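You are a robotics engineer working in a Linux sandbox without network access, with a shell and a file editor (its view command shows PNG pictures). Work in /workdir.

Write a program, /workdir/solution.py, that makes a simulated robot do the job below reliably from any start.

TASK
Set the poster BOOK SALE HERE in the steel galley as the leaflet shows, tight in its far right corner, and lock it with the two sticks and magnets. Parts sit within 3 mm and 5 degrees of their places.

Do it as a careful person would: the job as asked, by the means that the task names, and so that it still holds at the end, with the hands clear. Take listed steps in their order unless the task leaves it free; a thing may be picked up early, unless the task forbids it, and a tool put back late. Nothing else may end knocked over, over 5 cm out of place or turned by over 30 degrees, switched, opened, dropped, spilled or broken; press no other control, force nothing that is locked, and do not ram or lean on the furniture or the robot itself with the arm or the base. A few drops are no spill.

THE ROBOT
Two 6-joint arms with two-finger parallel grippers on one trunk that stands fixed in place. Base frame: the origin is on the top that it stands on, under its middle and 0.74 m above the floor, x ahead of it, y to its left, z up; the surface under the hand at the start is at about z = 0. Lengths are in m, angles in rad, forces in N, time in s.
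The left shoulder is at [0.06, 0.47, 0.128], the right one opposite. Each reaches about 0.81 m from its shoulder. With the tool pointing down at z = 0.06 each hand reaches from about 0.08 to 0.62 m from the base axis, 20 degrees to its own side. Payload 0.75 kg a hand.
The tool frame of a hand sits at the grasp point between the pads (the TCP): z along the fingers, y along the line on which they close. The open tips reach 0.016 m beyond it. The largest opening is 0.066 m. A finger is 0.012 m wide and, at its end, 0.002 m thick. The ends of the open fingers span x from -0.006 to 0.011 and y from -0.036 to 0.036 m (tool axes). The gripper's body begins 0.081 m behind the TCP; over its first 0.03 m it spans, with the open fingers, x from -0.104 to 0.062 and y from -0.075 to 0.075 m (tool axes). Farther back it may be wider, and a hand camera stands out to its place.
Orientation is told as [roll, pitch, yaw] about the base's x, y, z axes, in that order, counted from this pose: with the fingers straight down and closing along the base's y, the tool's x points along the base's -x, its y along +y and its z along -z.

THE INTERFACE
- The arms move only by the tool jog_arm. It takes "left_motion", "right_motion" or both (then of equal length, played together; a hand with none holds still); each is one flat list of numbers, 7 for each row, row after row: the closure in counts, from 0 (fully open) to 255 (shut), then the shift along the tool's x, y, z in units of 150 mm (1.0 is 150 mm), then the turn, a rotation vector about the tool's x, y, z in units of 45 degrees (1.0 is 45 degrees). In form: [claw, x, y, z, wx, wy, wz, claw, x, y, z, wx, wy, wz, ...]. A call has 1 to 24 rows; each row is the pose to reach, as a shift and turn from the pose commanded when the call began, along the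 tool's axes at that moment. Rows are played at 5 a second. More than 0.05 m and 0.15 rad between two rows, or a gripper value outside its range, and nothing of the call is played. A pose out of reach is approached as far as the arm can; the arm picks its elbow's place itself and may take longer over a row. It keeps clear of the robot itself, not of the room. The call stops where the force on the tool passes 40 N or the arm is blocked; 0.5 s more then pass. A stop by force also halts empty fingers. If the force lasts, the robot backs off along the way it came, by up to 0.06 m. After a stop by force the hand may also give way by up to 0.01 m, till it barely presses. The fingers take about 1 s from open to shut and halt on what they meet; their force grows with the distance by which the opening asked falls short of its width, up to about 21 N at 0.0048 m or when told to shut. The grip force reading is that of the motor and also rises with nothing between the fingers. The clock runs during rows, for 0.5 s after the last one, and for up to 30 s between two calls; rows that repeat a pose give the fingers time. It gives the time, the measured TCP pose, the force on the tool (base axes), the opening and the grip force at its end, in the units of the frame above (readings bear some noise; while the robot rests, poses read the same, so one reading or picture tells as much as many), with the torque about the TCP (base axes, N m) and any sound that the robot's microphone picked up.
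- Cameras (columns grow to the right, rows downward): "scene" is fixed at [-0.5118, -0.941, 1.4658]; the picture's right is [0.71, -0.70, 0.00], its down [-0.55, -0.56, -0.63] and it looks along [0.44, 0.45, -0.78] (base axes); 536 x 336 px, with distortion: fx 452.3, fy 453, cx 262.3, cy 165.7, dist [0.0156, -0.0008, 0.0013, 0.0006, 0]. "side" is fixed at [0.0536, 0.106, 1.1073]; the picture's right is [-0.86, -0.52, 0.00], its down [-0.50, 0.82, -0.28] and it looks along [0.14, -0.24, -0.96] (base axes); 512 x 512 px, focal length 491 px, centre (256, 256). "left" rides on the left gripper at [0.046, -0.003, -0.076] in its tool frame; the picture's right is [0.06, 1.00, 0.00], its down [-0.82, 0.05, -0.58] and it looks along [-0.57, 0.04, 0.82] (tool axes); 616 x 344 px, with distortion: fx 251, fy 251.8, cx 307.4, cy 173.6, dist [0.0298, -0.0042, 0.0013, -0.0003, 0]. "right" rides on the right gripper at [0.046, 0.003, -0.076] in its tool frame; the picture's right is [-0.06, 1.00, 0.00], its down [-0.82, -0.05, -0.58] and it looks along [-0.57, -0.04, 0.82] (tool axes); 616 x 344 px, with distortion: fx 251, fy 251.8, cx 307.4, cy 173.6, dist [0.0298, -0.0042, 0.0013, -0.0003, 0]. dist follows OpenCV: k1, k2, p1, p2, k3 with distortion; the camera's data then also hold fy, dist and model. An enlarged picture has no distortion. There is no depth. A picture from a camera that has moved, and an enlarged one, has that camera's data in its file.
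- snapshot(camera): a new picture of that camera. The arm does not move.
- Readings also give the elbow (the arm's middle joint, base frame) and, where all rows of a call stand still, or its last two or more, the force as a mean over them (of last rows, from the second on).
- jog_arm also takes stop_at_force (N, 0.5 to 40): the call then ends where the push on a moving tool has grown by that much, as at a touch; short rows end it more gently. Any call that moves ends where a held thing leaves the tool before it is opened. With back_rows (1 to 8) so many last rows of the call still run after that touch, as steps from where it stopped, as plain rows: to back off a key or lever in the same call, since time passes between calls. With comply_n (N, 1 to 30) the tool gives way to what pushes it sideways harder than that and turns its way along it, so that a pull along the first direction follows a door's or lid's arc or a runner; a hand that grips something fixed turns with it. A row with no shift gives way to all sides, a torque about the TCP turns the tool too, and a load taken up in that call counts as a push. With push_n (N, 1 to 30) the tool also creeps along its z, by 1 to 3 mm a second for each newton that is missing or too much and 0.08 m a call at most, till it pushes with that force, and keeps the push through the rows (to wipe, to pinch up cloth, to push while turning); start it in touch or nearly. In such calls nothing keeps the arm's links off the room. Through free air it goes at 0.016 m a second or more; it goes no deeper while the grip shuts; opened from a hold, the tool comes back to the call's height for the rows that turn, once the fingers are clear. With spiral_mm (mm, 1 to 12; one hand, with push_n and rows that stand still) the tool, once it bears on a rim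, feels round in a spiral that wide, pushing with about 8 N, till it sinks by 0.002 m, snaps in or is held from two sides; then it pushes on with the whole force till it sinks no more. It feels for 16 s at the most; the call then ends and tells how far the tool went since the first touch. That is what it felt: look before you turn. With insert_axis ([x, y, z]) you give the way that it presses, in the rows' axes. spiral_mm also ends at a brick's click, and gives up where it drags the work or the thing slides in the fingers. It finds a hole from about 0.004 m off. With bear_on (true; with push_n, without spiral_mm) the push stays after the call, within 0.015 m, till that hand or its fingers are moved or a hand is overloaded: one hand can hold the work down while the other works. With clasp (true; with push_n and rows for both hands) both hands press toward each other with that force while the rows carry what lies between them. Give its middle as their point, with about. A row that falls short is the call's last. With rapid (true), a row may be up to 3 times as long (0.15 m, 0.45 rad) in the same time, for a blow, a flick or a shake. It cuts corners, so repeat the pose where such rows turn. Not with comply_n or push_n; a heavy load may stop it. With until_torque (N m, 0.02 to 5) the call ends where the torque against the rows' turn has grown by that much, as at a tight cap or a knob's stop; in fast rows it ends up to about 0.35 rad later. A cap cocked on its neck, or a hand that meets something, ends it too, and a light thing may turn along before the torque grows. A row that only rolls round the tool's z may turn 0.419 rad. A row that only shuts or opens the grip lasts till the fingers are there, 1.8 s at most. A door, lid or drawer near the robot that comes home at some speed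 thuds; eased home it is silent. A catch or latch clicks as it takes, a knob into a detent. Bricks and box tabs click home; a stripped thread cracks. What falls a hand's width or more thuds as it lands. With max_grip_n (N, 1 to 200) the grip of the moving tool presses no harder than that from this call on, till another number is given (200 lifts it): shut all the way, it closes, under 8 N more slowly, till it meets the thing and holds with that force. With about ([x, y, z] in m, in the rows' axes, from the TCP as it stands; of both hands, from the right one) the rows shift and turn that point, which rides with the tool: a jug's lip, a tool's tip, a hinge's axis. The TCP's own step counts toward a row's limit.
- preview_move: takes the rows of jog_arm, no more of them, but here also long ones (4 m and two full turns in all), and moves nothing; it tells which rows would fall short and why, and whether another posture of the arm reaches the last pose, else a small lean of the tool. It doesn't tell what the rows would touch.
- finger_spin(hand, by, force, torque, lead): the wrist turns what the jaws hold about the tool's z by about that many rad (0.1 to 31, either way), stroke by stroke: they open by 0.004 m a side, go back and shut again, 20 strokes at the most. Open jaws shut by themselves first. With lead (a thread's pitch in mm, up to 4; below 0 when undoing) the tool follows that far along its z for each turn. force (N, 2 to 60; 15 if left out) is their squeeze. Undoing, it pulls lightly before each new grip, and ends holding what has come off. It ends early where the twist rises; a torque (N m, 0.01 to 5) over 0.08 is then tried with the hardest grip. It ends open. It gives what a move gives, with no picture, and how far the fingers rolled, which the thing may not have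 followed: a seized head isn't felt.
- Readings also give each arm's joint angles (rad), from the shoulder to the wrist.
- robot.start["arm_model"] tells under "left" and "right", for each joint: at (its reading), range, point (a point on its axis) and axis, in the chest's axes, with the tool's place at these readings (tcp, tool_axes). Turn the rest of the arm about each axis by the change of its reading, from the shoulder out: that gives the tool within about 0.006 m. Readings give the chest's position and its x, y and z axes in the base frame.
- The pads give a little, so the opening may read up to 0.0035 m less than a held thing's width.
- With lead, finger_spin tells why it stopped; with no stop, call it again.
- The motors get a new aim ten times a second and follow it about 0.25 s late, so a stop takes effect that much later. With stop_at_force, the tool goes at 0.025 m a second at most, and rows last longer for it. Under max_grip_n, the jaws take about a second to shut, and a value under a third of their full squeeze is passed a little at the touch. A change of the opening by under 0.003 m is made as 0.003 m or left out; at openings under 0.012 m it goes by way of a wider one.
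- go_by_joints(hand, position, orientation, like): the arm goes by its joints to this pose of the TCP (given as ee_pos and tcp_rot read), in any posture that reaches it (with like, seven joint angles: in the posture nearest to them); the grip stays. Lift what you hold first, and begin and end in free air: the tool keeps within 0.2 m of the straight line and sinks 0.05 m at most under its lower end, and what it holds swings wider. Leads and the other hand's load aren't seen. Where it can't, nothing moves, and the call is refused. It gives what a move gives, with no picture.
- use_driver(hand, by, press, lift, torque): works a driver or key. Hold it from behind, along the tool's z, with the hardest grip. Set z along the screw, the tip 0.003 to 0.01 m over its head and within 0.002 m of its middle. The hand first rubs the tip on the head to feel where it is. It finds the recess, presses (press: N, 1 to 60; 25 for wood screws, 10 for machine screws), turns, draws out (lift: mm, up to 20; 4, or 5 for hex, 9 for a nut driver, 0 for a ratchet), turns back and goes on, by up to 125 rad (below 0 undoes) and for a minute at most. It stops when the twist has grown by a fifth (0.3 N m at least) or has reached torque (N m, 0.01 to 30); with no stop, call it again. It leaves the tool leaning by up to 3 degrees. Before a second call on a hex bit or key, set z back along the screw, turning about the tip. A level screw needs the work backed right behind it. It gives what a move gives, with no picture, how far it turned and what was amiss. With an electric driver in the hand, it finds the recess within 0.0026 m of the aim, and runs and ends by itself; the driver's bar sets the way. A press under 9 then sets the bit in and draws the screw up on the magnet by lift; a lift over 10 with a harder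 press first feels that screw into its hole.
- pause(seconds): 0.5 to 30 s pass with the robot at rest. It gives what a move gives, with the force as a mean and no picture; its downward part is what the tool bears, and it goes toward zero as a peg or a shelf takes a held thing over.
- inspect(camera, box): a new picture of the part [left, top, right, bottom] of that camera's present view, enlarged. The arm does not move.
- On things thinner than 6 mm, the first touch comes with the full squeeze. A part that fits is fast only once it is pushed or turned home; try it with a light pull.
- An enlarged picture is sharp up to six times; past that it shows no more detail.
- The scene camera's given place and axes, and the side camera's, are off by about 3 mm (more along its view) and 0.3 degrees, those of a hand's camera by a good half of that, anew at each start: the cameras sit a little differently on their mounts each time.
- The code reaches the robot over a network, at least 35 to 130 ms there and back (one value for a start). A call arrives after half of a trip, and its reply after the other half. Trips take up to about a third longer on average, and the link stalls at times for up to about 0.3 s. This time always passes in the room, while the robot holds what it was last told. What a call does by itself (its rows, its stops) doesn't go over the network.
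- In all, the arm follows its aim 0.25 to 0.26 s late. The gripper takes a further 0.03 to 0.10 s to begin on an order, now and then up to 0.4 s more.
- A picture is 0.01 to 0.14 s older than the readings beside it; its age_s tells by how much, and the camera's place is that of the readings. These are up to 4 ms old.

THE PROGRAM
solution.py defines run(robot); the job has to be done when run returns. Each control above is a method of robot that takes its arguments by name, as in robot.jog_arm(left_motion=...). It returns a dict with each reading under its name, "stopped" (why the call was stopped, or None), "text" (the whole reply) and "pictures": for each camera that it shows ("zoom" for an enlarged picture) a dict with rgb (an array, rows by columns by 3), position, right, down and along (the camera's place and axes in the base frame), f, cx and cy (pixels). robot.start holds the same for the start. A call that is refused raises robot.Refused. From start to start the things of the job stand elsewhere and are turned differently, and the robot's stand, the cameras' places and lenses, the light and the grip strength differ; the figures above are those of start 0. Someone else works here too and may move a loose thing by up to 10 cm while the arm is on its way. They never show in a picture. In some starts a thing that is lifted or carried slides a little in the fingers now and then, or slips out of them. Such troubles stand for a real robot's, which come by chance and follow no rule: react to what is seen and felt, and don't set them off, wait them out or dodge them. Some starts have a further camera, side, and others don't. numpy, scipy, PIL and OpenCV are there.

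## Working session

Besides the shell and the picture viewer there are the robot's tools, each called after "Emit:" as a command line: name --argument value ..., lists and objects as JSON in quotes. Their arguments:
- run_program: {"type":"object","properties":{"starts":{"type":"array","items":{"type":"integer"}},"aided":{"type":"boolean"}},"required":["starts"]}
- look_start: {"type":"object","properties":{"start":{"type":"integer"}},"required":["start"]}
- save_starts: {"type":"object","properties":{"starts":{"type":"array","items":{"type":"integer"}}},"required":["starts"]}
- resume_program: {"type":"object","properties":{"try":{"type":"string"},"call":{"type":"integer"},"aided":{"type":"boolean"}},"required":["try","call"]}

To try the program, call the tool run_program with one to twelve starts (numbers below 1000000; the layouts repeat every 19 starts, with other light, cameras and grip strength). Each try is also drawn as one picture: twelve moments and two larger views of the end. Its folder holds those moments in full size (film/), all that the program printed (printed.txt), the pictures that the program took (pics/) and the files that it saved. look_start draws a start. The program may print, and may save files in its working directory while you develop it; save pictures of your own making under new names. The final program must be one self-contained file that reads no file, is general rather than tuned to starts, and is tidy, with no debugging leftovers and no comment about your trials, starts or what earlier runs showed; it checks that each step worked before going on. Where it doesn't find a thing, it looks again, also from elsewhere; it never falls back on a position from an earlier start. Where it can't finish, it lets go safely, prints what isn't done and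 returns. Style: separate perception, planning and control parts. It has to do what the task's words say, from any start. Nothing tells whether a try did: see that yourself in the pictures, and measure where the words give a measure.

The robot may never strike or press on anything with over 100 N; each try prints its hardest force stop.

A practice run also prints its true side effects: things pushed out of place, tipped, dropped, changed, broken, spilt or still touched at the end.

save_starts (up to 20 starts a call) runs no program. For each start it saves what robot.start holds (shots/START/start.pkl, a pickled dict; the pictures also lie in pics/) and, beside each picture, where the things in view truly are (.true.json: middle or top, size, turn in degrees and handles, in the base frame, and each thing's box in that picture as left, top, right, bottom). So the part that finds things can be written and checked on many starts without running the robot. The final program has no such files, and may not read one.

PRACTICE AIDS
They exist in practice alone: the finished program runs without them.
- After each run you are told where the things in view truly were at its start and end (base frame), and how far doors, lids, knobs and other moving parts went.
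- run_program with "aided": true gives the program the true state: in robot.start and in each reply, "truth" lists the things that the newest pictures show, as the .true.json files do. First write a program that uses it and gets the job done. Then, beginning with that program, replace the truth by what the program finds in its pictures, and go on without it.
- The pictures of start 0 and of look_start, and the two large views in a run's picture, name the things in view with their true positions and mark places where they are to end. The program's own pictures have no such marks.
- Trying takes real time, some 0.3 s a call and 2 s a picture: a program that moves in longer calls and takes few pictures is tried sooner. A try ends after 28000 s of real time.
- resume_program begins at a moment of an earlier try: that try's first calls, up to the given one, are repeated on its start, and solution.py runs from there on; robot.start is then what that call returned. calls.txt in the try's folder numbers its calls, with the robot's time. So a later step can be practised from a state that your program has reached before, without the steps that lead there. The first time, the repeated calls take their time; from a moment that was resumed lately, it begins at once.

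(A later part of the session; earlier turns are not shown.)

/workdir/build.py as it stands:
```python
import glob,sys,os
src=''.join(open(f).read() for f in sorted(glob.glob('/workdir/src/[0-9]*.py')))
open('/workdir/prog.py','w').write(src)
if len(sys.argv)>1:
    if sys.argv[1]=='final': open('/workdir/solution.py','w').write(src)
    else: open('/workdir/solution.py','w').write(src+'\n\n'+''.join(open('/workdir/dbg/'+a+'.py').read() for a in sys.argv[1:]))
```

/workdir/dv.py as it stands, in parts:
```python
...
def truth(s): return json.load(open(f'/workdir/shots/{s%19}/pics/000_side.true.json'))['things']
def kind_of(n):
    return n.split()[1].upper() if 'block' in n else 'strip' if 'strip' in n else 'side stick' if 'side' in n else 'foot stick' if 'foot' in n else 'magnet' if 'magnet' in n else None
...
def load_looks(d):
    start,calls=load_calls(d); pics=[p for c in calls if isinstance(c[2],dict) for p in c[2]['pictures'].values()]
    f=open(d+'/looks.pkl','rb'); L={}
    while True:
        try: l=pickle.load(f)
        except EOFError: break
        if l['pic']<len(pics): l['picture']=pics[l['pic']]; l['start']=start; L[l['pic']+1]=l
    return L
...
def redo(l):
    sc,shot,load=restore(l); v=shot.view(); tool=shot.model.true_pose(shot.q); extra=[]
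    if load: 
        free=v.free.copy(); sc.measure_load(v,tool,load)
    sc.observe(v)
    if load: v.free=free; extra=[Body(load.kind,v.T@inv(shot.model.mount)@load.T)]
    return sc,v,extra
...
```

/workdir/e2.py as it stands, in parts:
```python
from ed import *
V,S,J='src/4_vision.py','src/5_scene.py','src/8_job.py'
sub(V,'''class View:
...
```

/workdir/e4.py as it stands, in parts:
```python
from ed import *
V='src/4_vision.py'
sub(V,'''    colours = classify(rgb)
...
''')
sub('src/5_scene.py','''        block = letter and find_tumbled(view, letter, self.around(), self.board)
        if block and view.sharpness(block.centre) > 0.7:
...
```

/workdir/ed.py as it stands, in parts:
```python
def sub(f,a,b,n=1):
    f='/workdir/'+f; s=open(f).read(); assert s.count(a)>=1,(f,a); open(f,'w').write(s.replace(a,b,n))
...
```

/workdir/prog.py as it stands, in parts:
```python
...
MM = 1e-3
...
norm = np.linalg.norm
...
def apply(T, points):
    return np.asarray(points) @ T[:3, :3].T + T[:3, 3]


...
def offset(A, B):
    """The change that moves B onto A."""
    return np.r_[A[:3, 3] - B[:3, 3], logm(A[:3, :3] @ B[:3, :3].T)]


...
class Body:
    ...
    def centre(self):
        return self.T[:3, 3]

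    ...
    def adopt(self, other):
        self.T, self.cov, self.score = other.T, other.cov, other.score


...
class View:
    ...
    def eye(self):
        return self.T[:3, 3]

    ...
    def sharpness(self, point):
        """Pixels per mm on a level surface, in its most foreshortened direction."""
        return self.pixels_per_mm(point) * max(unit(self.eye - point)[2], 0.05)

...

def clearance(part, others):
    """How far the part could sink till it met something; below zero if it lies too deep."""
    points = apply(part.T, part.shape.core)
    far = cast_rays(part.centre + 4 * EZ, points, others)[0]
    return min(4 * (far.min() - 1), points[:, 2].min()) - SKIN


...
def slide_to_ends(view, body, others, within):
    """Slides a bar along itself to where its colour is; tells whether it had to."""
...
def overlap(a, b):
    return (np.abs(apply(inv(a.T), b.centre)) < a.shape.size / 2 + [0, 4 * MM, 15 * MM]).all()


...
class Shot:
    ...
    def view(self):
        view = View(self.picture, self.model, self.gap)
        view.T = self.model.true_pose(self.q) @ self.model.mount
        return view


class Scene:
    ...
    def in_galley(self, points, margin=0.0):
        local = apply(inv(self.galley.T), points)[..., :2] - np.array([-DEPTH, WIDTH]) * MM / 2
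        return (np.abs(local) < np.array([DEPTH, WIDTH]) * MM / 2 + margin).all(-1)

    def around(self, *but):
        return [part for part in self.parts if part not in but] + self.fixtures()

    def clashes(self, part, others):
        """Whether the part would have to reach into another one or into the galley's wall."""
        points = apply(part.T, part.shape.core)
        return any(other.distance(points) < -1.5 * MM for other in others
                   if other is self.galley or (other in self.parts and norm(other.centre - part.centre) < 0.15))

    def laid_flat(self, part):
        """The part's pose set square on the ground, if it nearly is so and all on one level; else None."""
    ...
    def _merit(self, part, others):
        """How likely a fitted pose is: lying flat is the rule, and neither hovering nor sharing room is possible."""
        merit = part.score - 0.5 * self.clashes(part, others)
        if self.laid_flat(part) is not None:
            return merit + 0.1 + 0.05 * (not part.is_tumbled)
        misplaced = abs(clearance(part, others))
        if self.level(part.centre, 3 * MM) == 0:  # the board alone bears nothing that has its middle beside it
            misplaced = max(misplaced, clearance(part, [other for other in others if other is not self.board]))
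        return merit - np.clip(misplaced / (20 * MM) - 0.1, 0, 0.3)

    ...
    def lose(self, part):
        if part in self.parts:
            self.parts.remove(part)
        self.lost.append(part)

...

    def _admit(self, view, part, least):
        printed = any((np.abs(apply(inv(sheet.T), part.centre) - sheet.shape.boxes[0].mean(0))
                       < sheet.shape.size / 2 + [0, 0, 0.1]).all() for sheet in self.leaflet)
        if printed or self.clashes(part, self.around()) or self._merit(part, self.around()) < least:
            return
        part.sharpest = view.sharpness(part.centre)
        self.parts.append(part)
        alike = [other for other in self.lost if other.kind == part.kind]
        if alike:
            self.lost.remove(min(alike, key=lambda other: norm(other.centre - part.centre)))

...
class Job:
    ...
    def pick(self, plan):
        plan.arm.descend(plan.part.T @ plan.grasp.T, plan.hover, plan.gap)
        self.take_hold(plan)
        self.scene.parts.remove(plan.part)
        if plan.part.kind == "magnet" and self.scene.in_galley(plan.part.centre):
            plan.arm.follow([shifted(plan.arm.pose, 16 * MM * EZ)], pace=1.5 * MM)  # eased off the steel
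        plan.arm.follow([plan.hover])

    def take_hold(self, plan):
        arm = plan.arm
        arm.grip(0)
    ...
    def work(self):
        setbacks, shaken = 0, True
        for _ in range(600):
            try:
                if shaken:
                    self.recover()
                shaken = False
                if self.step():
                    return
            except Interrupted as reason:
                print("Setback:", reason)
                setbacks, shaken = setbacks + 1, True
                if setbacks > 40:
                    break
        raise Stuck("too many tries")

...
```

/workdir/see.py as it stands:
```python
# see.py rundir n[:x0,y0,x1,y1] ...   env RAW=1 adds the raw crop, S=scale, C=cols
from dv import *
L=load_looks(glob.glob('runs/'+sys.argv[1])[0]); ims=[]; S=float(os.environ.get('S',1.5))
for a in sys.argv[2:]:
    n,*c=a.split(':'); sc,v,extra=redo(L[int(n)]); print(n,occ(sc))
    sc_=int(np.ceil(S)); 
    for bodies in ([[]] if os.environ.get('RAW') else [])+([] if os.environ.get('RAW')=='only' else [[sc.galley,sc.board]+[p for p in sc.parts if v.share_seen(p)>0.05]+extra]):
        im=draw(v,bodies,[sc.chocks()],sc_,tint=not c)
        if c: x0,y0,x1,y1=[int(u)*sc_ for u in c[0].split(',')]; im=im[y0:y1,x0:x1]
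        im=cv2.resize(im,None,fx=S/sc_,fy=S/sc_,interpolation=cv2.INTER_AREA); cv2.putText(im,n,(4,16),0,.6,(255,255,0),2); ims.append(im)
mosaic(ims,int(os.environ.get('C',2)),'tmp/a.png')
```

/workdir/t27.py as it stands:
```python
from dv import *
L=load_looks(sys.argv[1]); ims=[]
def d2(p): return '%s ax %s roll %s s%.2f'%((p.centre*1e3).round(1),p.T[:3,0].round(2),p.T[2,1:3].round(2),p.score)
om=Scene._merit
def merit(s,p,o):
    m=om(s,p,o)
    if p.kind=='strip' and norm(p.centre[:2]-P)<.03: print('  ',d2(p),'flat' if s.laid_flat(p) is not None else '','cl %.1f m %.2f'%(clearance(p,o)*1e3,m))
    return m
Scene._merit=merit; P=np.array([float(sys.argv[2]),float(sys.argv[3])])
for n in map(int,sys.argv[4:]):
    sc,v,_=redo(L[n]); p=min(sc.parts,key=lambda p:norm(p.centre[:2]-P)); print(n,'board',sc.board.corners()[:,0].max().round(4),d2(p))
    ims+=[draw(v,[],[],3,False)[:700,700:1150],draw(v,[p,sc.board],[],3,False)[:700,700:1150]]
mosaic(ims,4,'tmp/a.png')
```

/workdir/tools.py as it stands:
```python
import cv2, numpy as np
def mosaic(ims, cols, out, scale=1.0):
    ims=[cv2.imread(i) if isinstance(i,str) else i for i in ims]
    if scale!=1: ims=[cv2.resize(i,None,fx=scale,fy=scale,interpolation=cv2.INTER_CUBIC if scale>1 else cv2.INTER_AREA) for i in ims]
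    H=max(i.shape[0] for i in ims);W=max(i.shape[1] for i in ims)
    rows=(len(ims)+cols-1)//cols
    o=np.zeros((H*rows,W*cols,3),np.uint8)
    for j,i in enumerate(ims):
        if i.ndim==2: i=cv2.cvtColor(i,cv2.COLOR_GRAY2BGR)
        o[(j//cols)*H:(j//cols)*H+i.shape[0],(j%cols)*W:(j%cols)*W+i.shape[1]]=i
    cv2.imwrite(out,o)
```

```bash
cd /workdir; cat runs/023_start14/printed.txt | head -20; grep -v "follow" runs/023_start14/log.txt | cut -c1-170 | sed -n 3,50p; echo; cat runs/022_start6/printed.txt | head -5;  grep -v "follow" runs/022_start6/log.txt | cut -c1-170 | sed -n 3,40p
```

```text
toppled [0.522, 0.24, 0.004] y-88 t90; [0.48, 0.123, 0.017] y-23 t0;
Setback: the grasp missed
Setback: the grasp missed
Setback: the grasp missed
done
[63 p29 t103]   look l fix [-1.8 -0.8  1.8] 0.4 cpu 0.2  |
[65 p30 t105]   look l fix [-2.  -0.8  1.9] 0.4 cpu 0.2  |
[67 p31 t106]   look l fix [-1.8 -0.9  2. ] 0.4 cpu 0.2  |
[70 p31 t112]    grip 0 -> 6.8
[73 p32 t116]   look l fix [-0.8 -1.5  2.2] 0.3 cpu 0.2 load [0.8 0.1 0.8] [-0.1  0.5  0.1] s0.84 |
[77 p32 t122]    grip 15 -> 14.8
[79 p32 t126]    grip 66 -> 65.4
[80 p33 t126]   look l fix [-1.3 -0.2  2.4] 0.4 cpu 0.7  GONE strip(519 230 17 y90 t0 s0.45 b2.0) NEW strip(525 258 28 y-81 t91 s0.89 b0.0) |
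[80 p33 t126] RECOVER None
[80 p33 t126] plan strip RELAY left cost 0.4 strip(525 258 28 y-81 t91 s0.89 b0.0) w 16 gap 40 lean -0 cpu 0.0
[82 p34 t128]   look l fix [-1.9 -3.   2.2] 0.3 cpu 0.3  |
[82 p34 t128] plan strip RELAY left cost 0.5 strip(526 263 22 y-71 t91 s0.83 b1.5) w 16 gap 40 lean -0 cpu 0.0
[85 p34 t133]    grip 0 -> 0.0
[86 p34 t134]    grip 40 -> 39.9
[86 p34 t134] RECOVER 'the grasp missed'
[88 p34 t138]    grip 66 -> 66.1
[89 p35 t138]   look l fix [-1.9 -2.7  2.2] 0.4 cpu 0.4  |
[89 p35 t138] plan strip RELAY left cost 0.8 strip(526 266 21 y-73 t91 s0.82 b3.1) w 16 gap 40 lean 0 cpu 0.0
[92 p36 t145]   look l fix [-0.  -1.4  2.4] 0.2 cpu 0.4  |
[92 p36 t145] plan strip RELAY left cost 0.1 strip(527 266 22 y-74 t91 s0.63 b3.1) w 16 gap 40 lean 0 cpu 0.0
[95 p36 t150]    grip 0 -> 0.0
[96 p36 t152]    grip 40 -> 39.9
[96 p36 t152] RECOVER 'the grasp missed'
[98 p36 t155]    grip 66 -> 66.1
[99 p37 t155]   look l fix [-0.2 -0.3  2.1] 0.2 cpu 0.4  |
[99 p37 t155] plan strip RELAY left cost 1.7 strip(526 262 20 y-75 t88 s0.61 b3.1) w 16 gap 40 lean 0 cpu 0.0
[102 p37 t160]    grip 0 -> 0.0
[103 p37 t161]    grip 40 -> 39.9
[103 p37 t161] RECOVER 'the grasp missed'
[105 p37 t164]    grip 66 -> 66.1
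[106 p38 t164]   look l fix [-0.1  0.5  1.7] 0.1 cpu 0.4  |
[106 p38 t164] plan strip RELAY left cost 1.7 strip(526 261 21 y-76 t87 s0.65 b3.1) w 16 gap 40 lean 0 cpu 0.0
[109 p39 t172]   look l fix [-1.2 -1.8  2.8] 0.7 cpu 0.3  |
[109 p39 t172] plan strip DRAG left cost 1.1 strip(529 231 4 y-89 t90 s0.87 b3.1)
[111 p40 t177]   look l fix [-0.5  0.3  2.7] 0.1 cpu 0.1  |
[111 p40 t177] plan strip DRAG left cost 0.4 strip(529 231 4 y-90 t90 s0.72 b3.1)
[117 p40 t188]    grip 66 -> 66.1
[118 p41 t188]   look l fix [-0.2  0.3  2.1] 0.2 cpu 0.3  NEW strip(546 229 3 y-87 t92 s0.97 b0.0) |
[118 p41 t188] plan strip RELAY left cost 2.9 strip(546 229 3 y-87 t92 s0.97 b0.0) w 16 gap 40 lean 0 cpu 0.0
[122 p42 t199]   look l fix [ 1.3 -0.1  2.2] 0.3 cpu 0.1  |
[122 p42 t199] plan strip RELAY left cost 1.9 strip(546 229 4 y-89 t90 s0.89 b1.1) w 16 gap 40 lean -0 cpu 0.0
[125 p43 t207]   look l fix [-0.3 -1.3  2.4] 0.2 cpu 0.3  |
[125 p43 t207] plan strip RELAY left cost 1.2 strip(546 229 4 y-89 t90 s0.90 b2.6) w 16 gap 40 lean -0 cpu 0.0
[128 p43 t212]    grip 0 -> 14.8
[130 p44 t214]   look l fix [-0.3 -0.7  1.3] 0.3 cpu 0.1 load [-0.3 -0.1  1.8] [-0.1 -1.   0.7] s0.87 |
[140 p45 t235]    grip 0 -> 6.8
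[141 p45 t236]    grip 38 -> 37.6
[145 p46 t246]   look r fix [ 1.  -1.3 -1.9] 0.2 cpu 0.1 load [-2.  -0.1  1.4] [ 0.1 -0.3  0.2] s0.89 |

toppled [0.52, 0.272, 0.004] y89 t90; [0.5, 0.11, 0.017] y-5 t0;
Setback: the grasp missed
Setback: the grasp missed
Setback: the grasp missed
done
[62 p29 t106]   look l fix [-0.2  0.2  1.3] 0.5 cpu 0.3  |
[64 p30 t109]   look l fix [-0.2  0.   1.3] 0.5 cpu 0.3  |
[66 p31 t111]   look l fix [-0.2  0.1  1.4] 0.5 cpu 0.3  |
[69 p31 t116]    grip 0 -> 6.7
[72 p32 t121]   look l fix [0.4 0.4 0.7] 0.1 cpu 0.2 load [1.2 0.2 0.4] [-0.  -0.  -0.1] s0.92 |
[76 p32 t128]    grip 15 -> 14.9
[78 p32 t132]    grip 66 -> 65.5
[79 p33 t132]   look l fix [0.4 1.5 0.9] 0.3 cpu 0.4  |
[79 p33 t132] RECOVER None
[79 p33 t132] plan strip RELAY left cost 0.8 strip(519 271 15 y81 t91 s0.74 b3.0) w 16 gap 40 lean 0 cpu 0.0
[82 p34 t139]   look l fix [-0.9  1.5  1.8] 0.2 cpu 0.8  |
[82 p34 t139] plan strip RELAY left cost 0.1 strip(519 271 15 y79 t90 s0.84 b3.0) w 16 gap 40 lean 0 cpu 0.0
[85 p34 t145]    grip 0 -> 0.0
[86 p34 t146]    grip 40 -> 40.0
[86 p34 t146] RECOVER 'the grasp missed'
[88 p34 t149]    grip 66 -> 66.0
[89 p35 t149]   look l fix [-0.8  1.4  1.7] 0.3 cpu 0.7  |
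[89 p35 t149] plan strip RELAY left cost 1.8 strip(519 270 14 y79 t90 s0.90 b3.0) w 16 gap 40 lean 0 cpu 0.0
[92 p35 t155]    grip 0 -> 0.0
[93 p35 t156]    grip 40 -> 40.0
[93 p35 t156] RECOVER 'the grasp missed'
[95 p35 t160]    grip 66 -> 66.0
[96 p36 t160]   look l fix [-1.1  0.8  1.2] 0.3 cpu 0.5  |
[96 p36 t160] plan strip RELAY left cost 2.8 strip(519 271 14 y80 t90 s0.90 b3.0) w 16 gap 40 lean 0 cpu 0.0
[98 p37 t162]   look l fix [-1.2 -0.3  2. ] 0.4 cpu 0.4  |
[98 p37 t162] plan strip RELAY left cost 2.3 strip(519 271 14 y81 t90 s0.92 b3.0) w 16 gap 40 lean 0 cpu 0.0
[101 p37 t167]    grip 0 -> 0.0
[102 p37 t169]    grip 40 -> 40.0
[102 p37 t169] RECOVER 'the grasp missed'
[104 p37 t172]    grip 66 -> 66.0
[105 p38 t172]   look l fix [-1.3 -0.7  2. ] 0.4 cpu 0.4  |
[105 p38 t172] plan strip RELAY left cost 3.2 strip(519 271 13 y82 t91 s0.93 b3.0) w 16 gap 40 lean 0 cpu 0.1
[107 p39 t175]   look l fix [-0.3  1.3  0.5] 0.3 cpu 0.3  |
[107 p39 t175] plan strip PUSH left cost 0.9 [ 1. -0.  0.] gap 40 lean 0 [] cpu 0.2
[109 p40 t180]   look l fix [0.1 1.2 2.4] 0.4 cpu 0.5  |
[109 p40 t180] plan strip PUSH left cost 0.1 [ 1. -0.  0.] gap 40 lean 0 [] cpu 0.2
[117 p40 t194]    grip 66 -> 66.0
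[118 p41 t194]   look l fix [-1.   1.3  1.4] 0.2 cpu 0.3  |
```

```bash
cd /workdir; python t27.py runs/023_start14 0.52 0.245 33 34 35 36 2>&1 | tail -80
```

```text
   [521. 231.   8.] ax [ 0.01  1.   -0.  ] roll [0. 1.] s0.52 flat cl -0.2 m 0.67
   [520.9 232.7  17. ] ax [ 0.02  1.   -0.  ] roll [0. 1.] s0.53  cl 8.9 m 0.23
   [520.9 230.7   8.9] ax [0.01 1.   0.01] roll [0.01 1.  ] s0.49 flat cl 0.4 m 0.64
   [521. 231.   8.] ax [ 0.01  1.   -0.  ] roll [0. 1.] s0.52 flat cl -0.2 m 0.67
   [520.9 222.6   8. ] ax [ 0.02  1.   -0.  ] roll [-0.  1.] s0.46 flat cl -0.0 m 0.61
   [520.9 231.5  17. ] ax [ 0.02  1.   -0.  ] roll [0. 1.] s0.51  cl 8.8 m 0.21
   [521.  225.1  11.5] ax [ 0.02  1.   -0.01] roll [-0.01  1.  ] s0.45 flat cl 3.1 m 0.60
   [520.9 222.6   8. ] ax [ 0.02  1.   -0.  ] roll [-0.  1.] s0.46 flat cl -0.0 m 0.61
   [518.6 230.6   4. ] ax [-0.05  1.    0.  ] roll [-1.  0.] s0.18  cl -9.1 m -0.12
   [525.  231.4  13. ] ax [ 0.01  1.   -0.  ] roll [-1.  0.] s0.39  cl 8.9 m 0.09
   [525.  231.4  13.2] ax [ 0.02  1.   -0.03] roll [-1.    0.01] s0.37  cl 7.3 m 0.10
   [525.  231.4  13.2] ax [ 0.02  1.   -0.03] roll [-1.    0.01] s0.37  cl 7.3 m 0.10
   [520.9 222.6   8. ] ax [ 0.02  1.   -0.  ] roll [-0.  1.] s0.46 flat cl -0.0 m 0.61
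   [520.9 231.5  17. ] ax [ 0.02  1.   -0.  ] roll [0. 1.] s0.51  cl 8.8 m 0.21
   [521.  225.1  11.5] ax [ 0.02  1.   -0.01] roll [-0.01  1.  ] s0.45 flat cl 3.1 m 0.60
   [520.9 222.6   8. ] ax [ 0.02  1.   -0.  ] roll [-0.  1.] s0.46 flat cl -0.0 m 0.61
   [527.4 245.6   4. ] ax [ 0.04 -1.    0.  ] roll [ 1. -0.] s0.42 flat cl -0.0 m 0.52
   [527.4 246.5  13. ] ax [ 0.03 -1.   -0.  ] roll [ 1. -0.] s0.49  cl 8.9 m 0.19
   [525.6 258.4  14.7] ax [-0.02 -0.93  0.36] roll [ 0.93 -0.01] s0.68  cl -10.0 m 0.38
   [525.4 258.4  27.9] ax [-0.01 -0.99  0.16] roll [ 0.99 -0.02] s0.89  cl 14.6 m 0.59
   [527.4 245.6   4. ] ax [ 0.04 -1.    0.  ] roll [ 1. -0.] s0.42 flat cl -0.0 m 0.52
   [525.4 258.4  27.9] ax [-0.01 -0.99  0.16] roll [ 0.99 -0.02] s0.89  cl 14.6 m 0.59
33 board 0.5177 [525.4 258.4  27.9] ax [-0.01 -0.99  0.16] roll [ 0.99 -0.02] s0.89
   [528.  244.6   4. ] ax [ 0.03 -1.   -0.  ] roll [1. 0.] s0.52 flat cl -0.0 m 0.62
   [527.4 247.6  13. ] ax [ 0.03 -1.   -0.  ] roll [ 1. -0.] s0.51  cl 8.9 m 0.21
   [526.1 263.4  21.7] ax [-0.01 -0.95  0.32] roll [ 0.95 -0.02] s0.83  cl -0.9 m 0.83
   [526.1 263.4  21.7] ax [-0.01 -0.95  0.32] roll [ 0.95 -0.02] s0.83  cl -0.9 m 0.83
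   [528.  243.9   4. ] ax [ 0.03 -1.   -0.  ] roll [1. 0.] s0.50 flat cl -0.0 m 0.60
   [527.5 244.3  13. ] ax [ 0.03 -1.   -0.  ] roll [ 1. -0.] s0.55  cl 8.9 m 0.25
   [526.2 258.5  17.9] ax [-0.01 -0.96  0.3 ] roll [ 0.95 -0.04] s0.65  cl -3.2 m 0.59
   [528.  243.9   4. ] ax [ 0.03 -1.   -0.  ] roll [1. 0.] s0.50 flat cl -0.0 m 0.60
   [523.6 248.    8. ] ax [ 0.03 -1.   -0.  ] roll [0. 1.] s0.29 flat cl -0.0 m 0.44
   [524.  247.3  17. ] ax [ 0.03 -1.   -0.  ] roll [0. 1.] s0.34  cl 9.0 m 0.04
   [523.8 258.1  18.3] ax [ 0.04 -0.98  0.2 ] roll [0.03 0.98] s0.30  cl -1.2 m 0.30
   [523.6 248.    8. ] ax [ 0.03 -1.   -0.  ] roll [0. 1.] s0.29 flat cl -0.0 m 0.44
   [526.1 263.4  21.7] ax [-0.01 -0.95  0.32] roll [ 0.95 -0.02] s0.83  cl -0.9 m 0.83
   [526.  260.7  25.5] ax [-0.01 -0.98  0.17] roll [ 0.98 -0.03] s0.74  cl 11.3 m 0.44
34 board 0.5177 [526.1 263.4  21.7] ax [-0.01 -0.95  0.32] roll [ 0.95 -0.02] s0.83
   [527.8 253.7   4. ] ax [ 0.03 -1.   -0.  ] roll [1. 0.] s0.50 flat cl -0.0 m 0.60
   [527.5 254.9  13. ] ax [ 0.03 -1.   -0.  ] roll [1. 0.] s0.50  cl 8.9 m 0.20
   [526.4 266.5  20.8] ax [-0.   -0.96  0.29] roll [0.96 0.01] s0.82  cl -0.1 m 0.82
   [526.4 266.5  20.8] ax [-0.   -0.96  0.29] roll [0.96 0.01] s0.82  cl -0.1 m 0.82
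   [527.8 252.4   4. ] ax [ 0.03 -1.   -0.  ] roll [1. 0.] s0.50 flat cl -0.0 m 0.60
   [527.5 253.3  13. ] ax [ 0.03 -1.   -0.  ] roll [1. 0.] s0.50  cl 8.9 m 0.20
   [526.4 266.9  21.2] ax [-0.   -0.96  0.29] roll [ 0.96 -0.01] s0.82  cl 0.5 m 0.82
   [526.4 266.9  21.2] ax [-0.   -0.96  0.29] roll [ 0.96 -0.01] s0.82  cl 0.5 m 0.82
   [528.6 239.9   8. ] ax [-0.06 -1.    0.  ] roll [-0.  1.] s0.20 flat cl -0.0 m 0.35
   [524.5 250.2  17. ] ax [ 0.03 -1.    0.  ] roll [0. 1.] s0.27  cl 9.0 m -0.03
   [524.3 266.2  24.6] ax [ 0.04 -0.96  0.29] roll [0.   0.96] s0.30  cl 0.3 m 0.30
   [528.6 239.9   8. ] ax [-0.06 -1.    0.  ] roll [-0.  1.] s0.20 flat cl -0.0 m 0.35
   [526.4 266.5  20.8] ax [-0.   -0.96  0.29] roll [0.96 0.01] s0.82  cl -0.1 m 0.82
   [526.5 266.4  21. ] ax [-0.01 -0.96  0.29] roll [ 0.96 -0.01] s0.82  cl 0.2 m 0.82
35 board 0.5177 [526.5 266.4  21. ] ax [-0.01 -0.96  0.29] roll [ 0.96 -0.01] s0.82
   [527.4 264.6   4. ] ax [ 0.02 -1.   -0.  ] roll [1. 0.] s0.43 flat cl -0.0 m 0.53
   [526.1 263.2  13. ] ax [-0.02 -1.   -0.  ] roll [1. 0.] s0.44  cl 9.0 m 0.14
   [526.5 266.2  18.9] ax [ 0.   -0.97  0.26] roll [ 0.96 -0.02] s0.61  cl -0.2 m 0.61
   [526.5 266.2  18.9] ax [ 0.   -0.97  0.26] roll [ 0.96 -0.02] s0.61  cl -0.2 m 0.61
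   [527.3 264.4   4. ] ax [ 0.02 -1.   -0.  ] roll [1. 0.] s0.42 flat cl -0.0 m 0.52
   [526.  258.7  13. ] ax [-0.02 -1.   -0.  ] roll [1. 0.] s0.44  cl 9.0 m 0.14
   [526.6 265.9  20.4] ax [-0.   -0.97  0.26] roll [ 0.97 -0.01] s0.62  cl 1.4 m 0.62
   [526.6 265.9  20.4] ax [-0.   -0.97  0.26] roll [ 0.97 -0.01] s0.62  cl 1.4 m 0.62
   [521.9 263.    8. ] ax [-0.02 -1.    0.  ] roll [0. 1.] s0.45 flat cl -0.0 m 0.60
   [522.4 260.5  17. ] ax [-0.01 -1.   -0.  ] roll [0. 1.] s0.44  cl 9.0 m 0.14
   [522.7 267.4  23.3] ax [ 0.   -0.96  0.28] roll [-0.02  0.96] s0.44  cl -0.7 m 0.44
   [521.9 263.    8. ] ax [-0.02 -1.    0.  ] roll [0. 1.] s0.45 flat cl -0.0 m 0.60
   [526.6 265.9  20.4] ax [-0.   -0.97  0.26] roll [ 0.97 -0.01] s0.62  cl 1.4 m 0.62
   [526.6 265.6  21.6] ax [-0.   -0.96  0.27] roll [ 0.96 -0.01] s0.63  cl 2.1 m 0.62
36 board 0.5177 [526.6 265.6  21.6] ax [-0.   -0.96  0.27] roll [ 0.96 -0.01] s0.63
```

View /workdir/tmp/a.png

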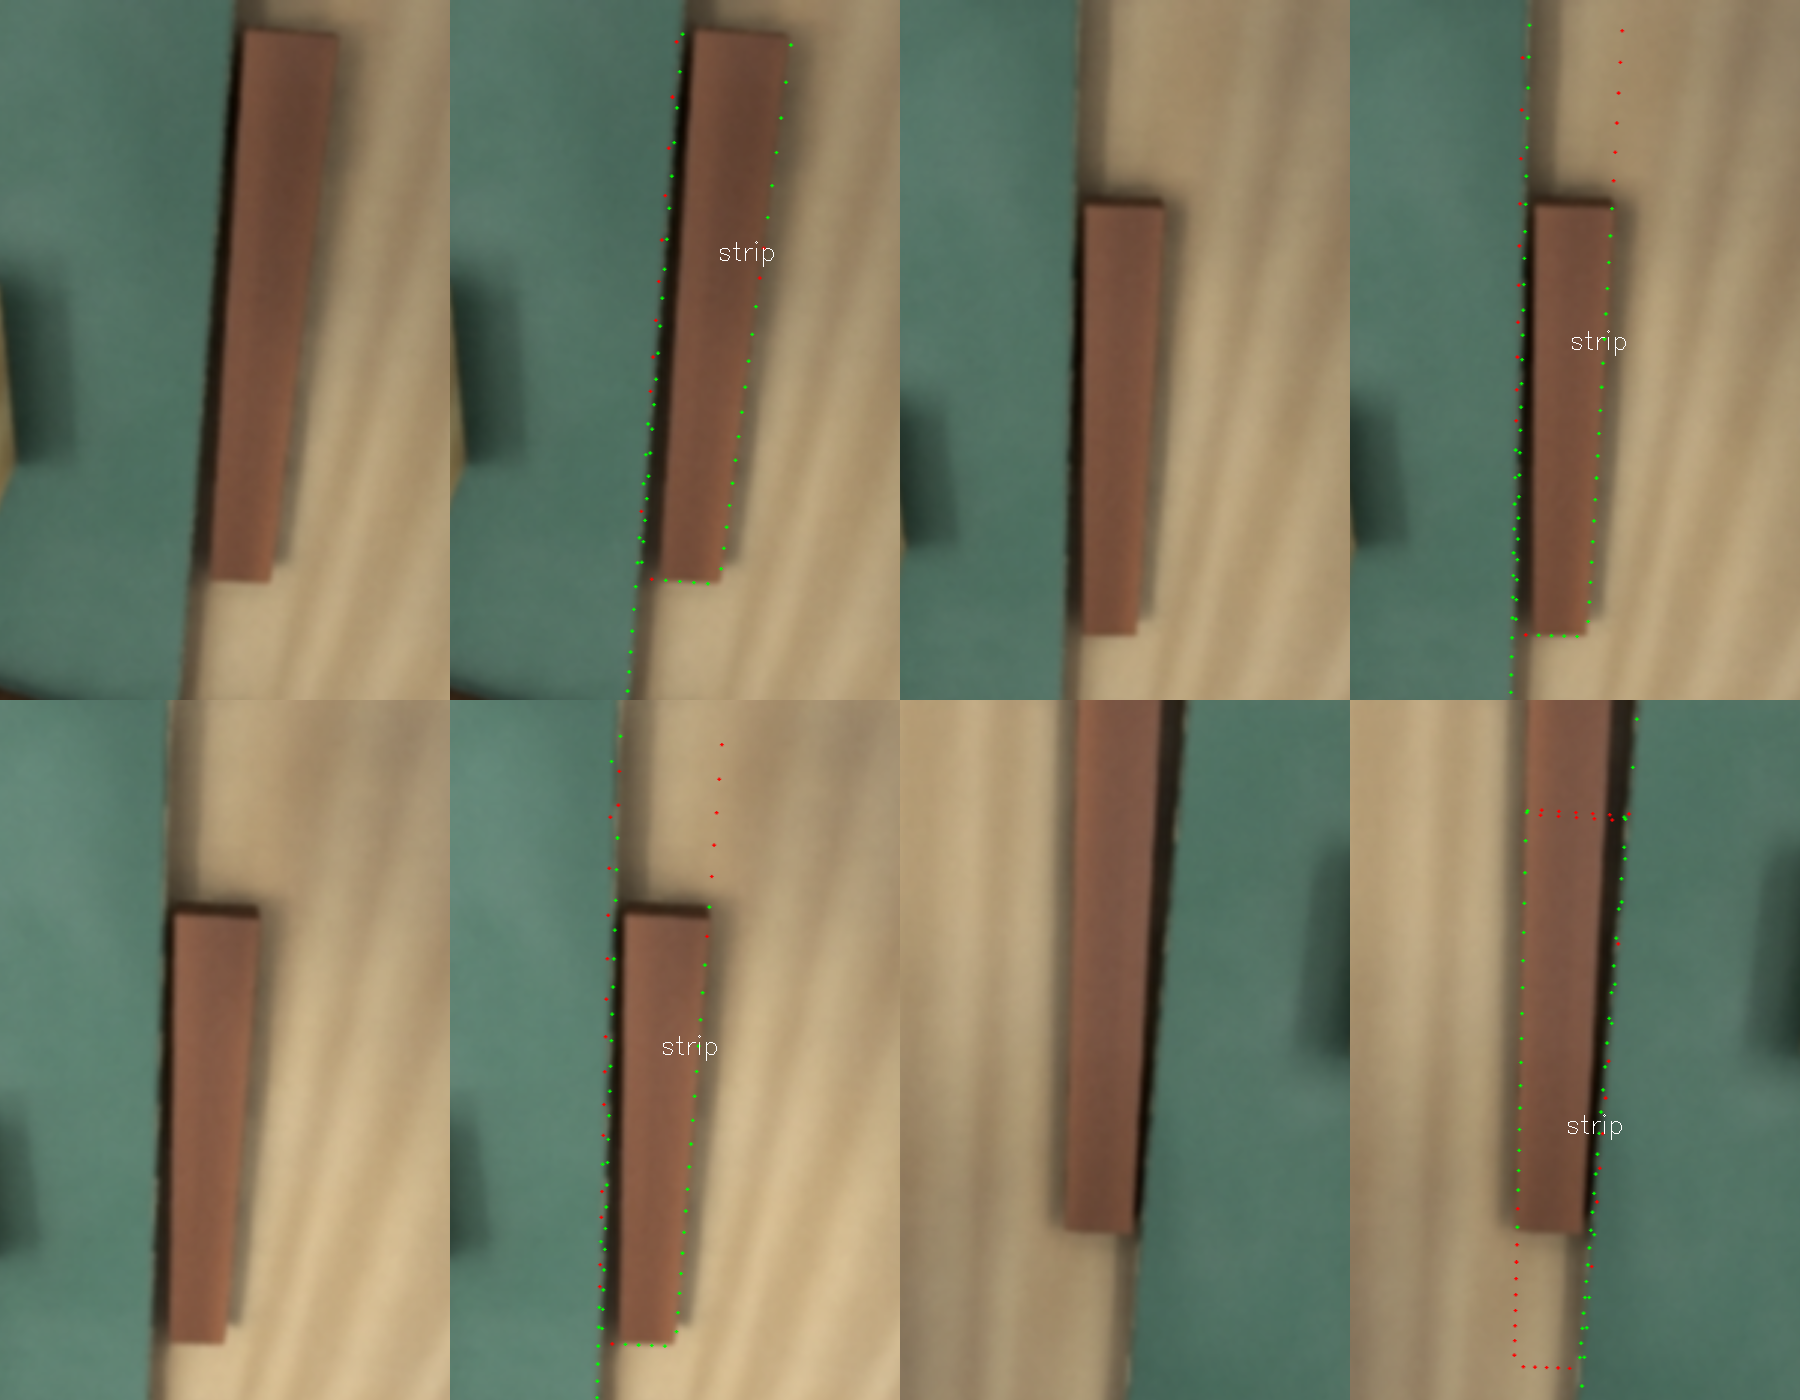

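```bash
cd /workdir; cp -r src old/src_ctx11a; cat t20.py t26.py; cat ed.py
```

```text
# t20.py runs : survey replay, only what is missing or extra
from dv import *
for d in sys.argv[1:]:
    s=int(d.split('start')[1]); rb=Replay(d,strict=False); job=Job(rb); t=time.time()
    shots=[]; o=Arm.shoot
    def shoot(self): shots.append(o(self)); return shots[-1]
    Arm.shoot=shoot
    for a in job.arms: a.take_command()
    try: job.survey()
    except End: print(d,'END'); Arm.shoot=o; continue
    Arm.shoot=o; sc=job.scene; used=[]; out=[]
    for th in truth(s):
        k=kind_of(th['name'])
        if not k: continue
        c=[p for p in sc.parts if p.kind==k and norm(p.centre-th['centre'])<0.03]
        if not c: out.append('MISS %s %s'%(k,np.round(th['centre'],2))); continue
        p=min(c,key=lambda p:norm(p.centre-th['centre'])); used.append(p); per=360 if k in GLYPHS and k!='O' else 180
        dy=(yaw_of(p.T)/DEG-th['yaw']+per/2)%per-per/2
        if abs(dy)>8 or abs(tilt_of(p.T)/DEG-th['tilt'])>12: out.append('OFF %s dy%.0f t%.0f/%.0f'%(k,dy,tilt_of(p.T)/DEG,th['tilt']))
    print(d[5:],*[a.model.gains for a in job.arms],'t%.0f'%(time.time()-t),'extra',*[p.kind[:3]+('!' if p.is_tumbled else '') for p in sc.parts if p not in used],*out,flush=True)
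    pickle.dump((shots,sc.galley.T,sc.board.T,[(p.kind,p.T) for p in sc.parts]),open(f'tmp/shots{s}.pkl','wb'))
# t26.py runs : old against new perception, look by look
from dv import *
import importlib.util,dv
spec=importlib.util.spec_from_file_location('oldp','old/prog_ctx9.py'); old=importlib.util.module_from_spec(spec); sys.modules['oldp']=old; spec.loader.exec_module(old)
new_rested=Scene.rested
def old_rested(s,view,part,others):
    ray = (part.centre - view.eye) / (view.eye[2] - part.centre[2]); T = part.squared()
    depth = apply(T, part.shape.corners)[:, 2].min() - s.level(part.centre)
    flat = Body(part.kind, shifted(T, depth * ray), spread(4, 0.2, 0.4, 4))
    leaning = Body(part.kind, shifted(part.T, clearance(part, others) * ray), spread(4, 1.5, 5, 4))
    for way in (flat, leaning): fit_alone(view, way, others, 3)
    return max(flat, leaning, key=lambda way: s._merit(way, others))
for r in sys.argv[1:]:
    L=load_looks(r); s=int(r.split('start')[1]); TR=[t for t in truth(s) if kind_of(t['name'])]
    def tr(p):
        t=min((t for t in TR if kind_of(t['name'])==p.kind),key=lambda t:norm(p.centre-t['centre']),default=None)
        return 'T(%s y%.0f t%.0f)'%(' '.join('%.0f'%(v*1e3) for v in t['centre']),t['yaw'],t['tilt']) if t and norm(p.centre-t['centre'])<.03 else ''
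    for n,l in L.items():
        res=[]
        for f in (old_rested,new_rested): Scene.rested=f; res.append(redo(l)[0].parts)
        same=lambda p,q: p.kind==q.kind and norm(offset(p.T,q.T)*[1,1,1,.03,.03,.03])<.002
        a=[p for p in res[0] if not any(same(p,q) for q in res[1])]; b=[p for p in res[1] if not any(same(p,q) for q in res[0])]
        if a or b: print(r[5:],n,'OLD',*map(desc,a),'NEW',*map(desc,b),*{tr(p) for p in a+b},flush=True)
def sub(f,a,b,n=1):
    f='/workdir/'+f; s=open(f).read(); assert s.count(a)>=1,(f,a); open(f,'w').write(s.replace(a,b,n))
def cut(f,a,b,new):
    f='/workdir/'+f; s=open(f).read(); i=s.index(a); j=s.index(b,i) if b else len(s); open(f,'w').write(s[:i]+new+s[j:])
```

```bash
cd /workdir; python build.py; cp prog.py old/prog_ctx11a.py; python - <<'E'
from ed import *
sub('src/4_vision.py','''def clearance(part, others):
    """How far the part could sink till it met something; below zero if it lies too deep."""
    points = apply(part.T, part.shape.core)
''','''def clearance(part, others, portion=...):
    """How far the part, or a portion of its core, could sink till it met something; below zero if it lies too deep."""
    points = apply(part.T, part.shape.core[portion])
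''')
sub('src/5_scene.py','''        return merit - np.clip(misplaced''','''        for end in (1, -1) if part.shape.is_bar else ():  # a bar is borne on both sides of its middle
            misplaced = max(misplaced, clearance(part, others, end * part.shape.core[:, 0] > -15 * MM))
        return merit - np.clip(misplaced''')
sub('src/5_scene.py','''        ray = (part.centre - view.eye) / (view.eye[2] - part.centre[2])
''','''        for way in ways if part.shape.is_bar else ():
            slide_to_ends(view, way, others, 40 * MM)
        ray = (part.centre - view.eye) / (view.eye[2] - part.centre[2])
''')
sub('src/5_scene.py','''        if printed or self.clashes(part, self.around()) or self._merit(part, self.around()) < least:
            return
        part.sharpest = view.sharpness(part.centre)
''','''        doubles = [other for other in self.parts if other.kind == part.kind and overlap(other, part)
                   and (other.score < 0.6 or self.laid_flat(other) is None)]
        others = self.around(*doubles)
        least = max([least] + [self._merit(other, others) + 0.1 for other in doubles])
        if printed or self.clashes(part, others) or self._merit(part, others) < least:
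            return
        part.sharpest = view.sharpness(part.centre)
        if doubles:
            doubles[0].adopt(part)
            return
''')
E
for a in "023_start14 0.52 0.245" "023_start6 0.52 0.27" "022_start6 0.52 0.27"; do echo $a; python t27.py runs/$a 33 34 35 36 37 38 2>&1 | grep board; done
```

```text
023_start14 0.52 0.245
33 board 0.5177 [527.9 231.7   4. ] ax [ 0.04 -1.   -0.  ] roll [ 1. -0.] s0.55
34 board 0.5177 [528.5 229.2   4. ] ax [ 0.02 -1.   -0.  ] roll [1. 0.] s0.77
35 board 0.5177 [528.6 229.6   4. ] ax [ 0.02 -1.   -0.  ] roll [1. 0.] s0.84
36 board 0.5177 [528.1 230.    4. ] ax [ 0.01 -1.   -0.  ] roll [ 1. -0.] s0.71
37 board 0.5177 [528.  231.1   4. ] ax [ 0.01 -1.   -0.  ] roll [1. 0.] s0.74
38 board 0.5177 [527.7 232.    4. ] ax [ 0.01 -1.   -0.  ] roll [ 1. -0.] s0.72
023_start6 0.52 0.27
33 board 0.5106 [521.2 270.4   3.9] ax [ 0.04  1.   -0.01] roll [ 1. -0.] s0.75
34 board 0.5106 [521.5 270.2   3.9] ax [ 0.04  1.   -0.  ] roll [1. 0.] s0.83
35 board 0.5106 [521.3 269.6   4. ] ax [0.03 1.   0.  ] roll [1. 0.] s0.90
36 board 0.5106 [520.  269.6  13. ] ax [ 0.  1. -0.] roll [-1.  0.] s0.71
37 board 0.5106 [519.7 269.3  13. ] ax [ 0.  1. -0.] roll [-1. -0.] s0.67
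38 board 0.5106 [519.6 270.2  13.1] ax [ 0.01  1.   -0.  ] roll [-1. -0.] s0.66
022_start6 0.52 0.27
33 board 0.5106 [519.9 270.7   3.9] ax [ 0.04  1.   -0.01] roll [ 1. -0.] s0.79
34 board 0.5106 [520.4 270.2   4. ] ax [0.02 1.   0.  ] roll [-1.  0.] s0.75
35 board 0.5106 [520.2 270.    3.9] ax [0.03 1.   0.  ] roll [-1. -0.] s0.81
36 board 0.5106 [520.3 268.8   3.9] ax [0.03 1.   0.  ] roll [-1. -0.] s0.81
37 board 0.5106 [520.1 269.2   4. ] ax [ 0.02  1.   -0.  ] roll [-1.  0.] s0.75
38 board 0.5106 [519.2 268.9   4. ] ax [0. 1. 0.] roll [-1. -0.] s0.65
```

```bash
cd /workdir; cat > t28.py <<'E'
# t28.py oldprog runs : old against new Scene methods, look by look
from dv import *
import importlib.util,types
spec=importlib.util.spec_from_file_location('oldp',sys.argv[1]); old=importlib.util.module_from_spec(spec); sys.modules['oldp']=old; spec.loader.exec_module(old)
names=[k for k,v in vars(Scene).items() if isinstance(v,types.FunctionType) and k in vars(old.Scene)]
NEW={k:vars(Scene)[k] for k in names}; OLD={k:types.FunctionType(vars(old.Scene)[k].__code__,vars(prog),k,vars(old.Scene)[k].__defaults__) for k in names}
for r in sys.argv[2:]:
    L=load_looks(r); s=int(r.split('start')[1]); TR=[t for t in truth(s) if kind_of(t['name'])]
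    def tr(p):
        t=min((t for t in TR if kind_of(t['name'])==p.kind),key=lambda t:norm(p.centre-t['centre']),default=None)
        return 'T(%s y%.0f t%.0f)'%(' '.join('%.0f'%(v*1e3) for v in t['centre']),t['yaw'],t['tilt']) if t and norm(p.centre-t['centre'])<.03 else ''
    for n,l in L.items():
        res=[]
        for f in (OLD,NEW):
            for k in names: setattr(Scene,k,f[k])
            res.append(redo(l)[0].parts)
        same=lambda p,q: p.kind==q.kind and norm(offset(p.T,q.T)*[1,1,1,.03,.03,.03])<.002
        a=[p for p in res[0] if not any(same(p,q) for q in res[1])]; b=[p for p in res[1] if not any(same(p,q) for q in res[0])]
        if a or b: print(r[5:],n,'OLD',*map(desc,a),'NEW',*map(desc,b),*{tr(p) for p in a+b},flush=True)
    print(r,'done',len(L),flush=True)
E
python build.py; (timeout 3000 python t28.py old/prog_ctx11a.py runs/020_start84 runs/020_start88 runs/020_start89 runs/020_start90 runs/020_start91 runs/020_start92 > tmp/r1.txt 2>&1 &) ; sleep 3; timeout 3000 python t28.py old/prog_ctx11a.py runs/020_start9[3-8] > tmp/r2.txt 2>&1; cat tmp/r1.txt tmp/r2.txt
```

```text
Still running in the background as job /tmp/bash_jobs.1000/2a3fef275ba1 (pid 10634).
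```

```bash
cd /workdir; cat tmp/r1.txt tmp/r2.txt | cut -c1-220; pgrep -fa t28
```

```text
runs/020_start84 done 122
020_start88 50 OLD strip(226 693 8 y161 t0 s0.44 b0.0) NEW strip(224 694 8 y162 t0 s0.42 b0.0) 
runs/020_start88 done 126
runs/020_start89 done 141
runs/020_start90 done 119
runs/020_start91 done 121
runs/020_start92 done 125
runs/020_start93 done 119
runs/020_start94 done 119
runs/020_start95 done 146
runs/020_start96 done 157
runs/020_start97 done 136
runs/020_start98 done 129
```

```bash
cd /workdir; RAW=1 python see.py 020_start88 50; grep -h "strip([0-9]* -*[67][0-9][0-9] " runs/020_*/log.txt | grep -o "\(NEW\|GONE\|FETCH.*\|RELAY.*\) strip([0-9]* -*[67][0-9][0-9] [^)]*)" | head -30
```

```text
50 B -0.0 0.0 -0.2 s0.87; O 0.1 -0.2 0.6 s0.87; O 0.5 -0.2 0.1 s0.90; K 0.6 -0.0 -0.1 s0.93;
NEW strip(226 693 8 y161 t0 s0.44 b0.0)
```

View /workdir/tmp/a.png

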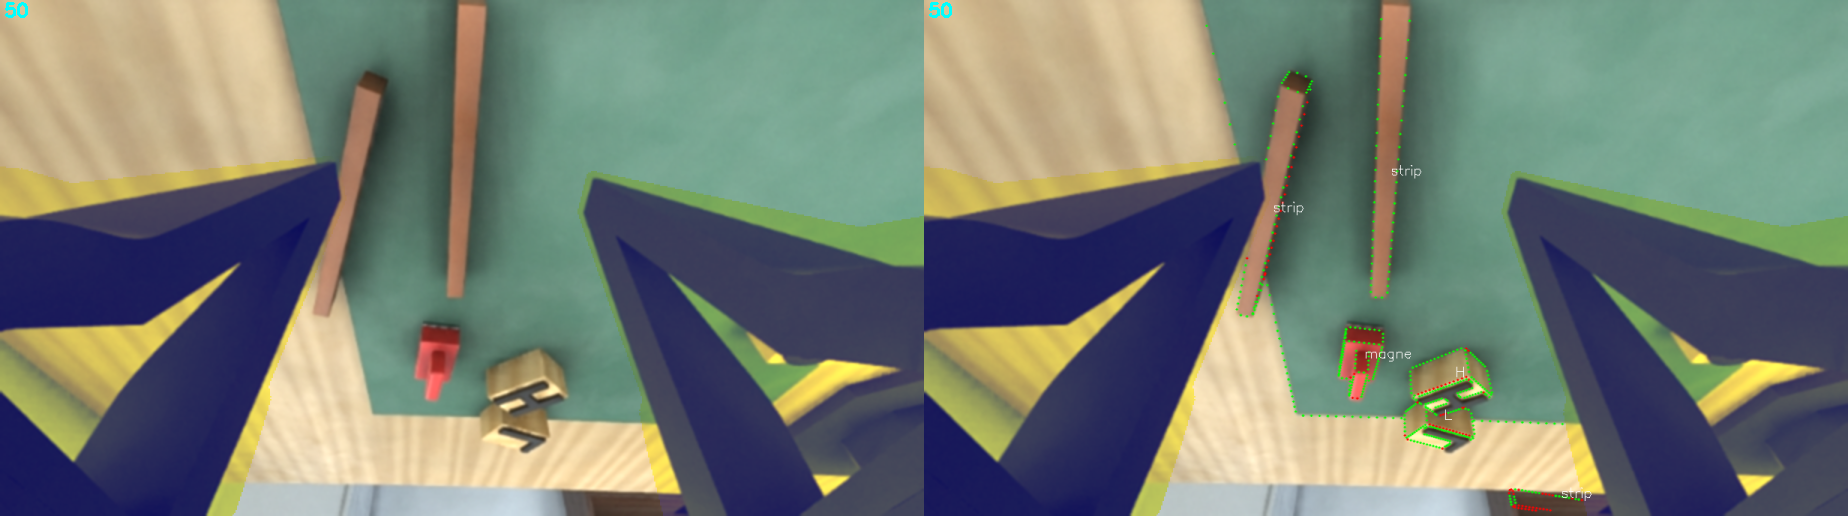

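```bash
cd /workdir; python - <<'E'
from ed import *
sub('src/5_scene.py','''        if printed or self.clashes(part, others) or self._merit(part, others) < least:
            return
        part.sharpest = view.sharpness(part.centre)
''','''        part.sharpest = view.sharpness(part.centre)
        if printed or part.sharpest < 0.2 or self.clashes(part, others) or self._merit(part, others) < least:
            return
''')
sub('src/5_scene.py','''    def _admit(self, view, part, least):
''','''    def _admit(self, view, part, least):
        """Adds a part whose merit is at least so high; a second sighting of a doubtful part replaces the first."""
''')
sub('src/8_job.py','''        self.take_hold(plan)
        self.scene.parts.remove(plan.part)
''','''        try:
            self.take_hold(plan)
        except Interrupted:
            if not self.scene.in_galley(plan.part.centre):
                self.scene.lose(plan.part)
            raise
        self.scene.parts.remove(plan.part)
''')
sub('src/8_job.py','''            except Interrupted as reason:
                print("Setback:", reason)
                setbacks, shaken''','''            except (Interrupted, np.linalg.LinAlgError) as reason:
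                print("Setback:", reason)
                setbacks, shaken''')
E
python build.py; awk 'length>120' prog.py; grep -n "sharpness" prog.py | head -30
(timeout 560 python t20.py runs/020_start8[489] runs/020_start9[0-2] > tmp/r1.txt 2>&1 &) ; sleep 3; timeout 560 python t20.py runs/020_start9[3-8] > tmp/r2.txt 2>&1; sleep 10; cat tmp/r1.txt tmp/r2.txt
```

```text
377:        self.sharpest = 0.0  # the sharpness of the best picture that has shown it
511:    def sharpness(self, point):
887:    return [block for block in blocks if block and view.sharpness(block.centre) > 0.7]
1050:            sharpness = view.sharpness(part.centre)
1051:            if sharpness > min(0.6, 0.9 * part.sharpest) and shares[part] > 0.5:
1053:                part.sharpest = max(part.sharpest, sharpness)
1086:        return spread(1, 0.1, 0.1, 1) * 0.2 / view.sharpness(part.centre) ** 3 * (1 + (slant / 0.2) ** 4)
1104:            if share > 0.8 and view.sharpness(part.centre) > 0.9:
1193:            if view.sharpness(hint.centre) > 0.6 and view.share_seen(hint, self.around()) > 0.5:
1212:        part.sharpest = view.sharpness(part.centre)
020_start84 [0.99 1.   1.01] [0.95 1.01 1.04] t20 extra F P mag mag
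020_start88 [0.99 1.01 1.  ] [1.   1.01 0.99] t24 extra F P mag mag!
020_start89 [1.02 1.01 0.97] [1.04 1.   0.97] t20 extra P F mag mag
020_start90 [0.99 0.99 1.02] [0.92 1.   1.08] t19 extra P F mag mag
020_start91 [1.02 1.01 0.98] [1.03 1.01 0.97] t30 extra P F mag mag
020_start92 [1.02 1.01 0.97] [0.97 1.   1.03] t22 extra P F mag mag
020_start93 [1.01 1.01 0.99] [0.96 1.01 1.03] t22 extra P mag F mag
020_start94 [1.01 1.01 0.98] [1.02 1.01 0.97] t19 extra P mag F mag
020_start95 [0.98 1.02 1.  ] [0.97 1.   1.02] t29 extra P mag F mag
020_start96 [1.04 1.01 0.95] [1.   1.02 0.97] t20 extra P mag F mag!
020_start97 [1. 1. 1.] [1. 1. 1.] t21 extra F P mag mag
020_start98 [1.02 0.99 0.99] [1.06 1.01 0.94] t28 extra P mag F mag OFF side stick dy0 t90/0
```

```bash
cd /workdir; grep -o "side stick([^)]*)" runs/020_start98/log.txt | head; python build.py rec full; free -m
```

```text
side stick(382 -218 19 y-93 t90 s0.74 b0.0)
side stick(380 -220 17 y-93 t0 s0.93 b2.2)
side stick(381 -220 17 y-93 t0 s0.97 b2.2)
               total        used        free      shared  buff/cache   available
Mem:            3984         393        3147          13         723        3591
Swap:              0           0           0
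```

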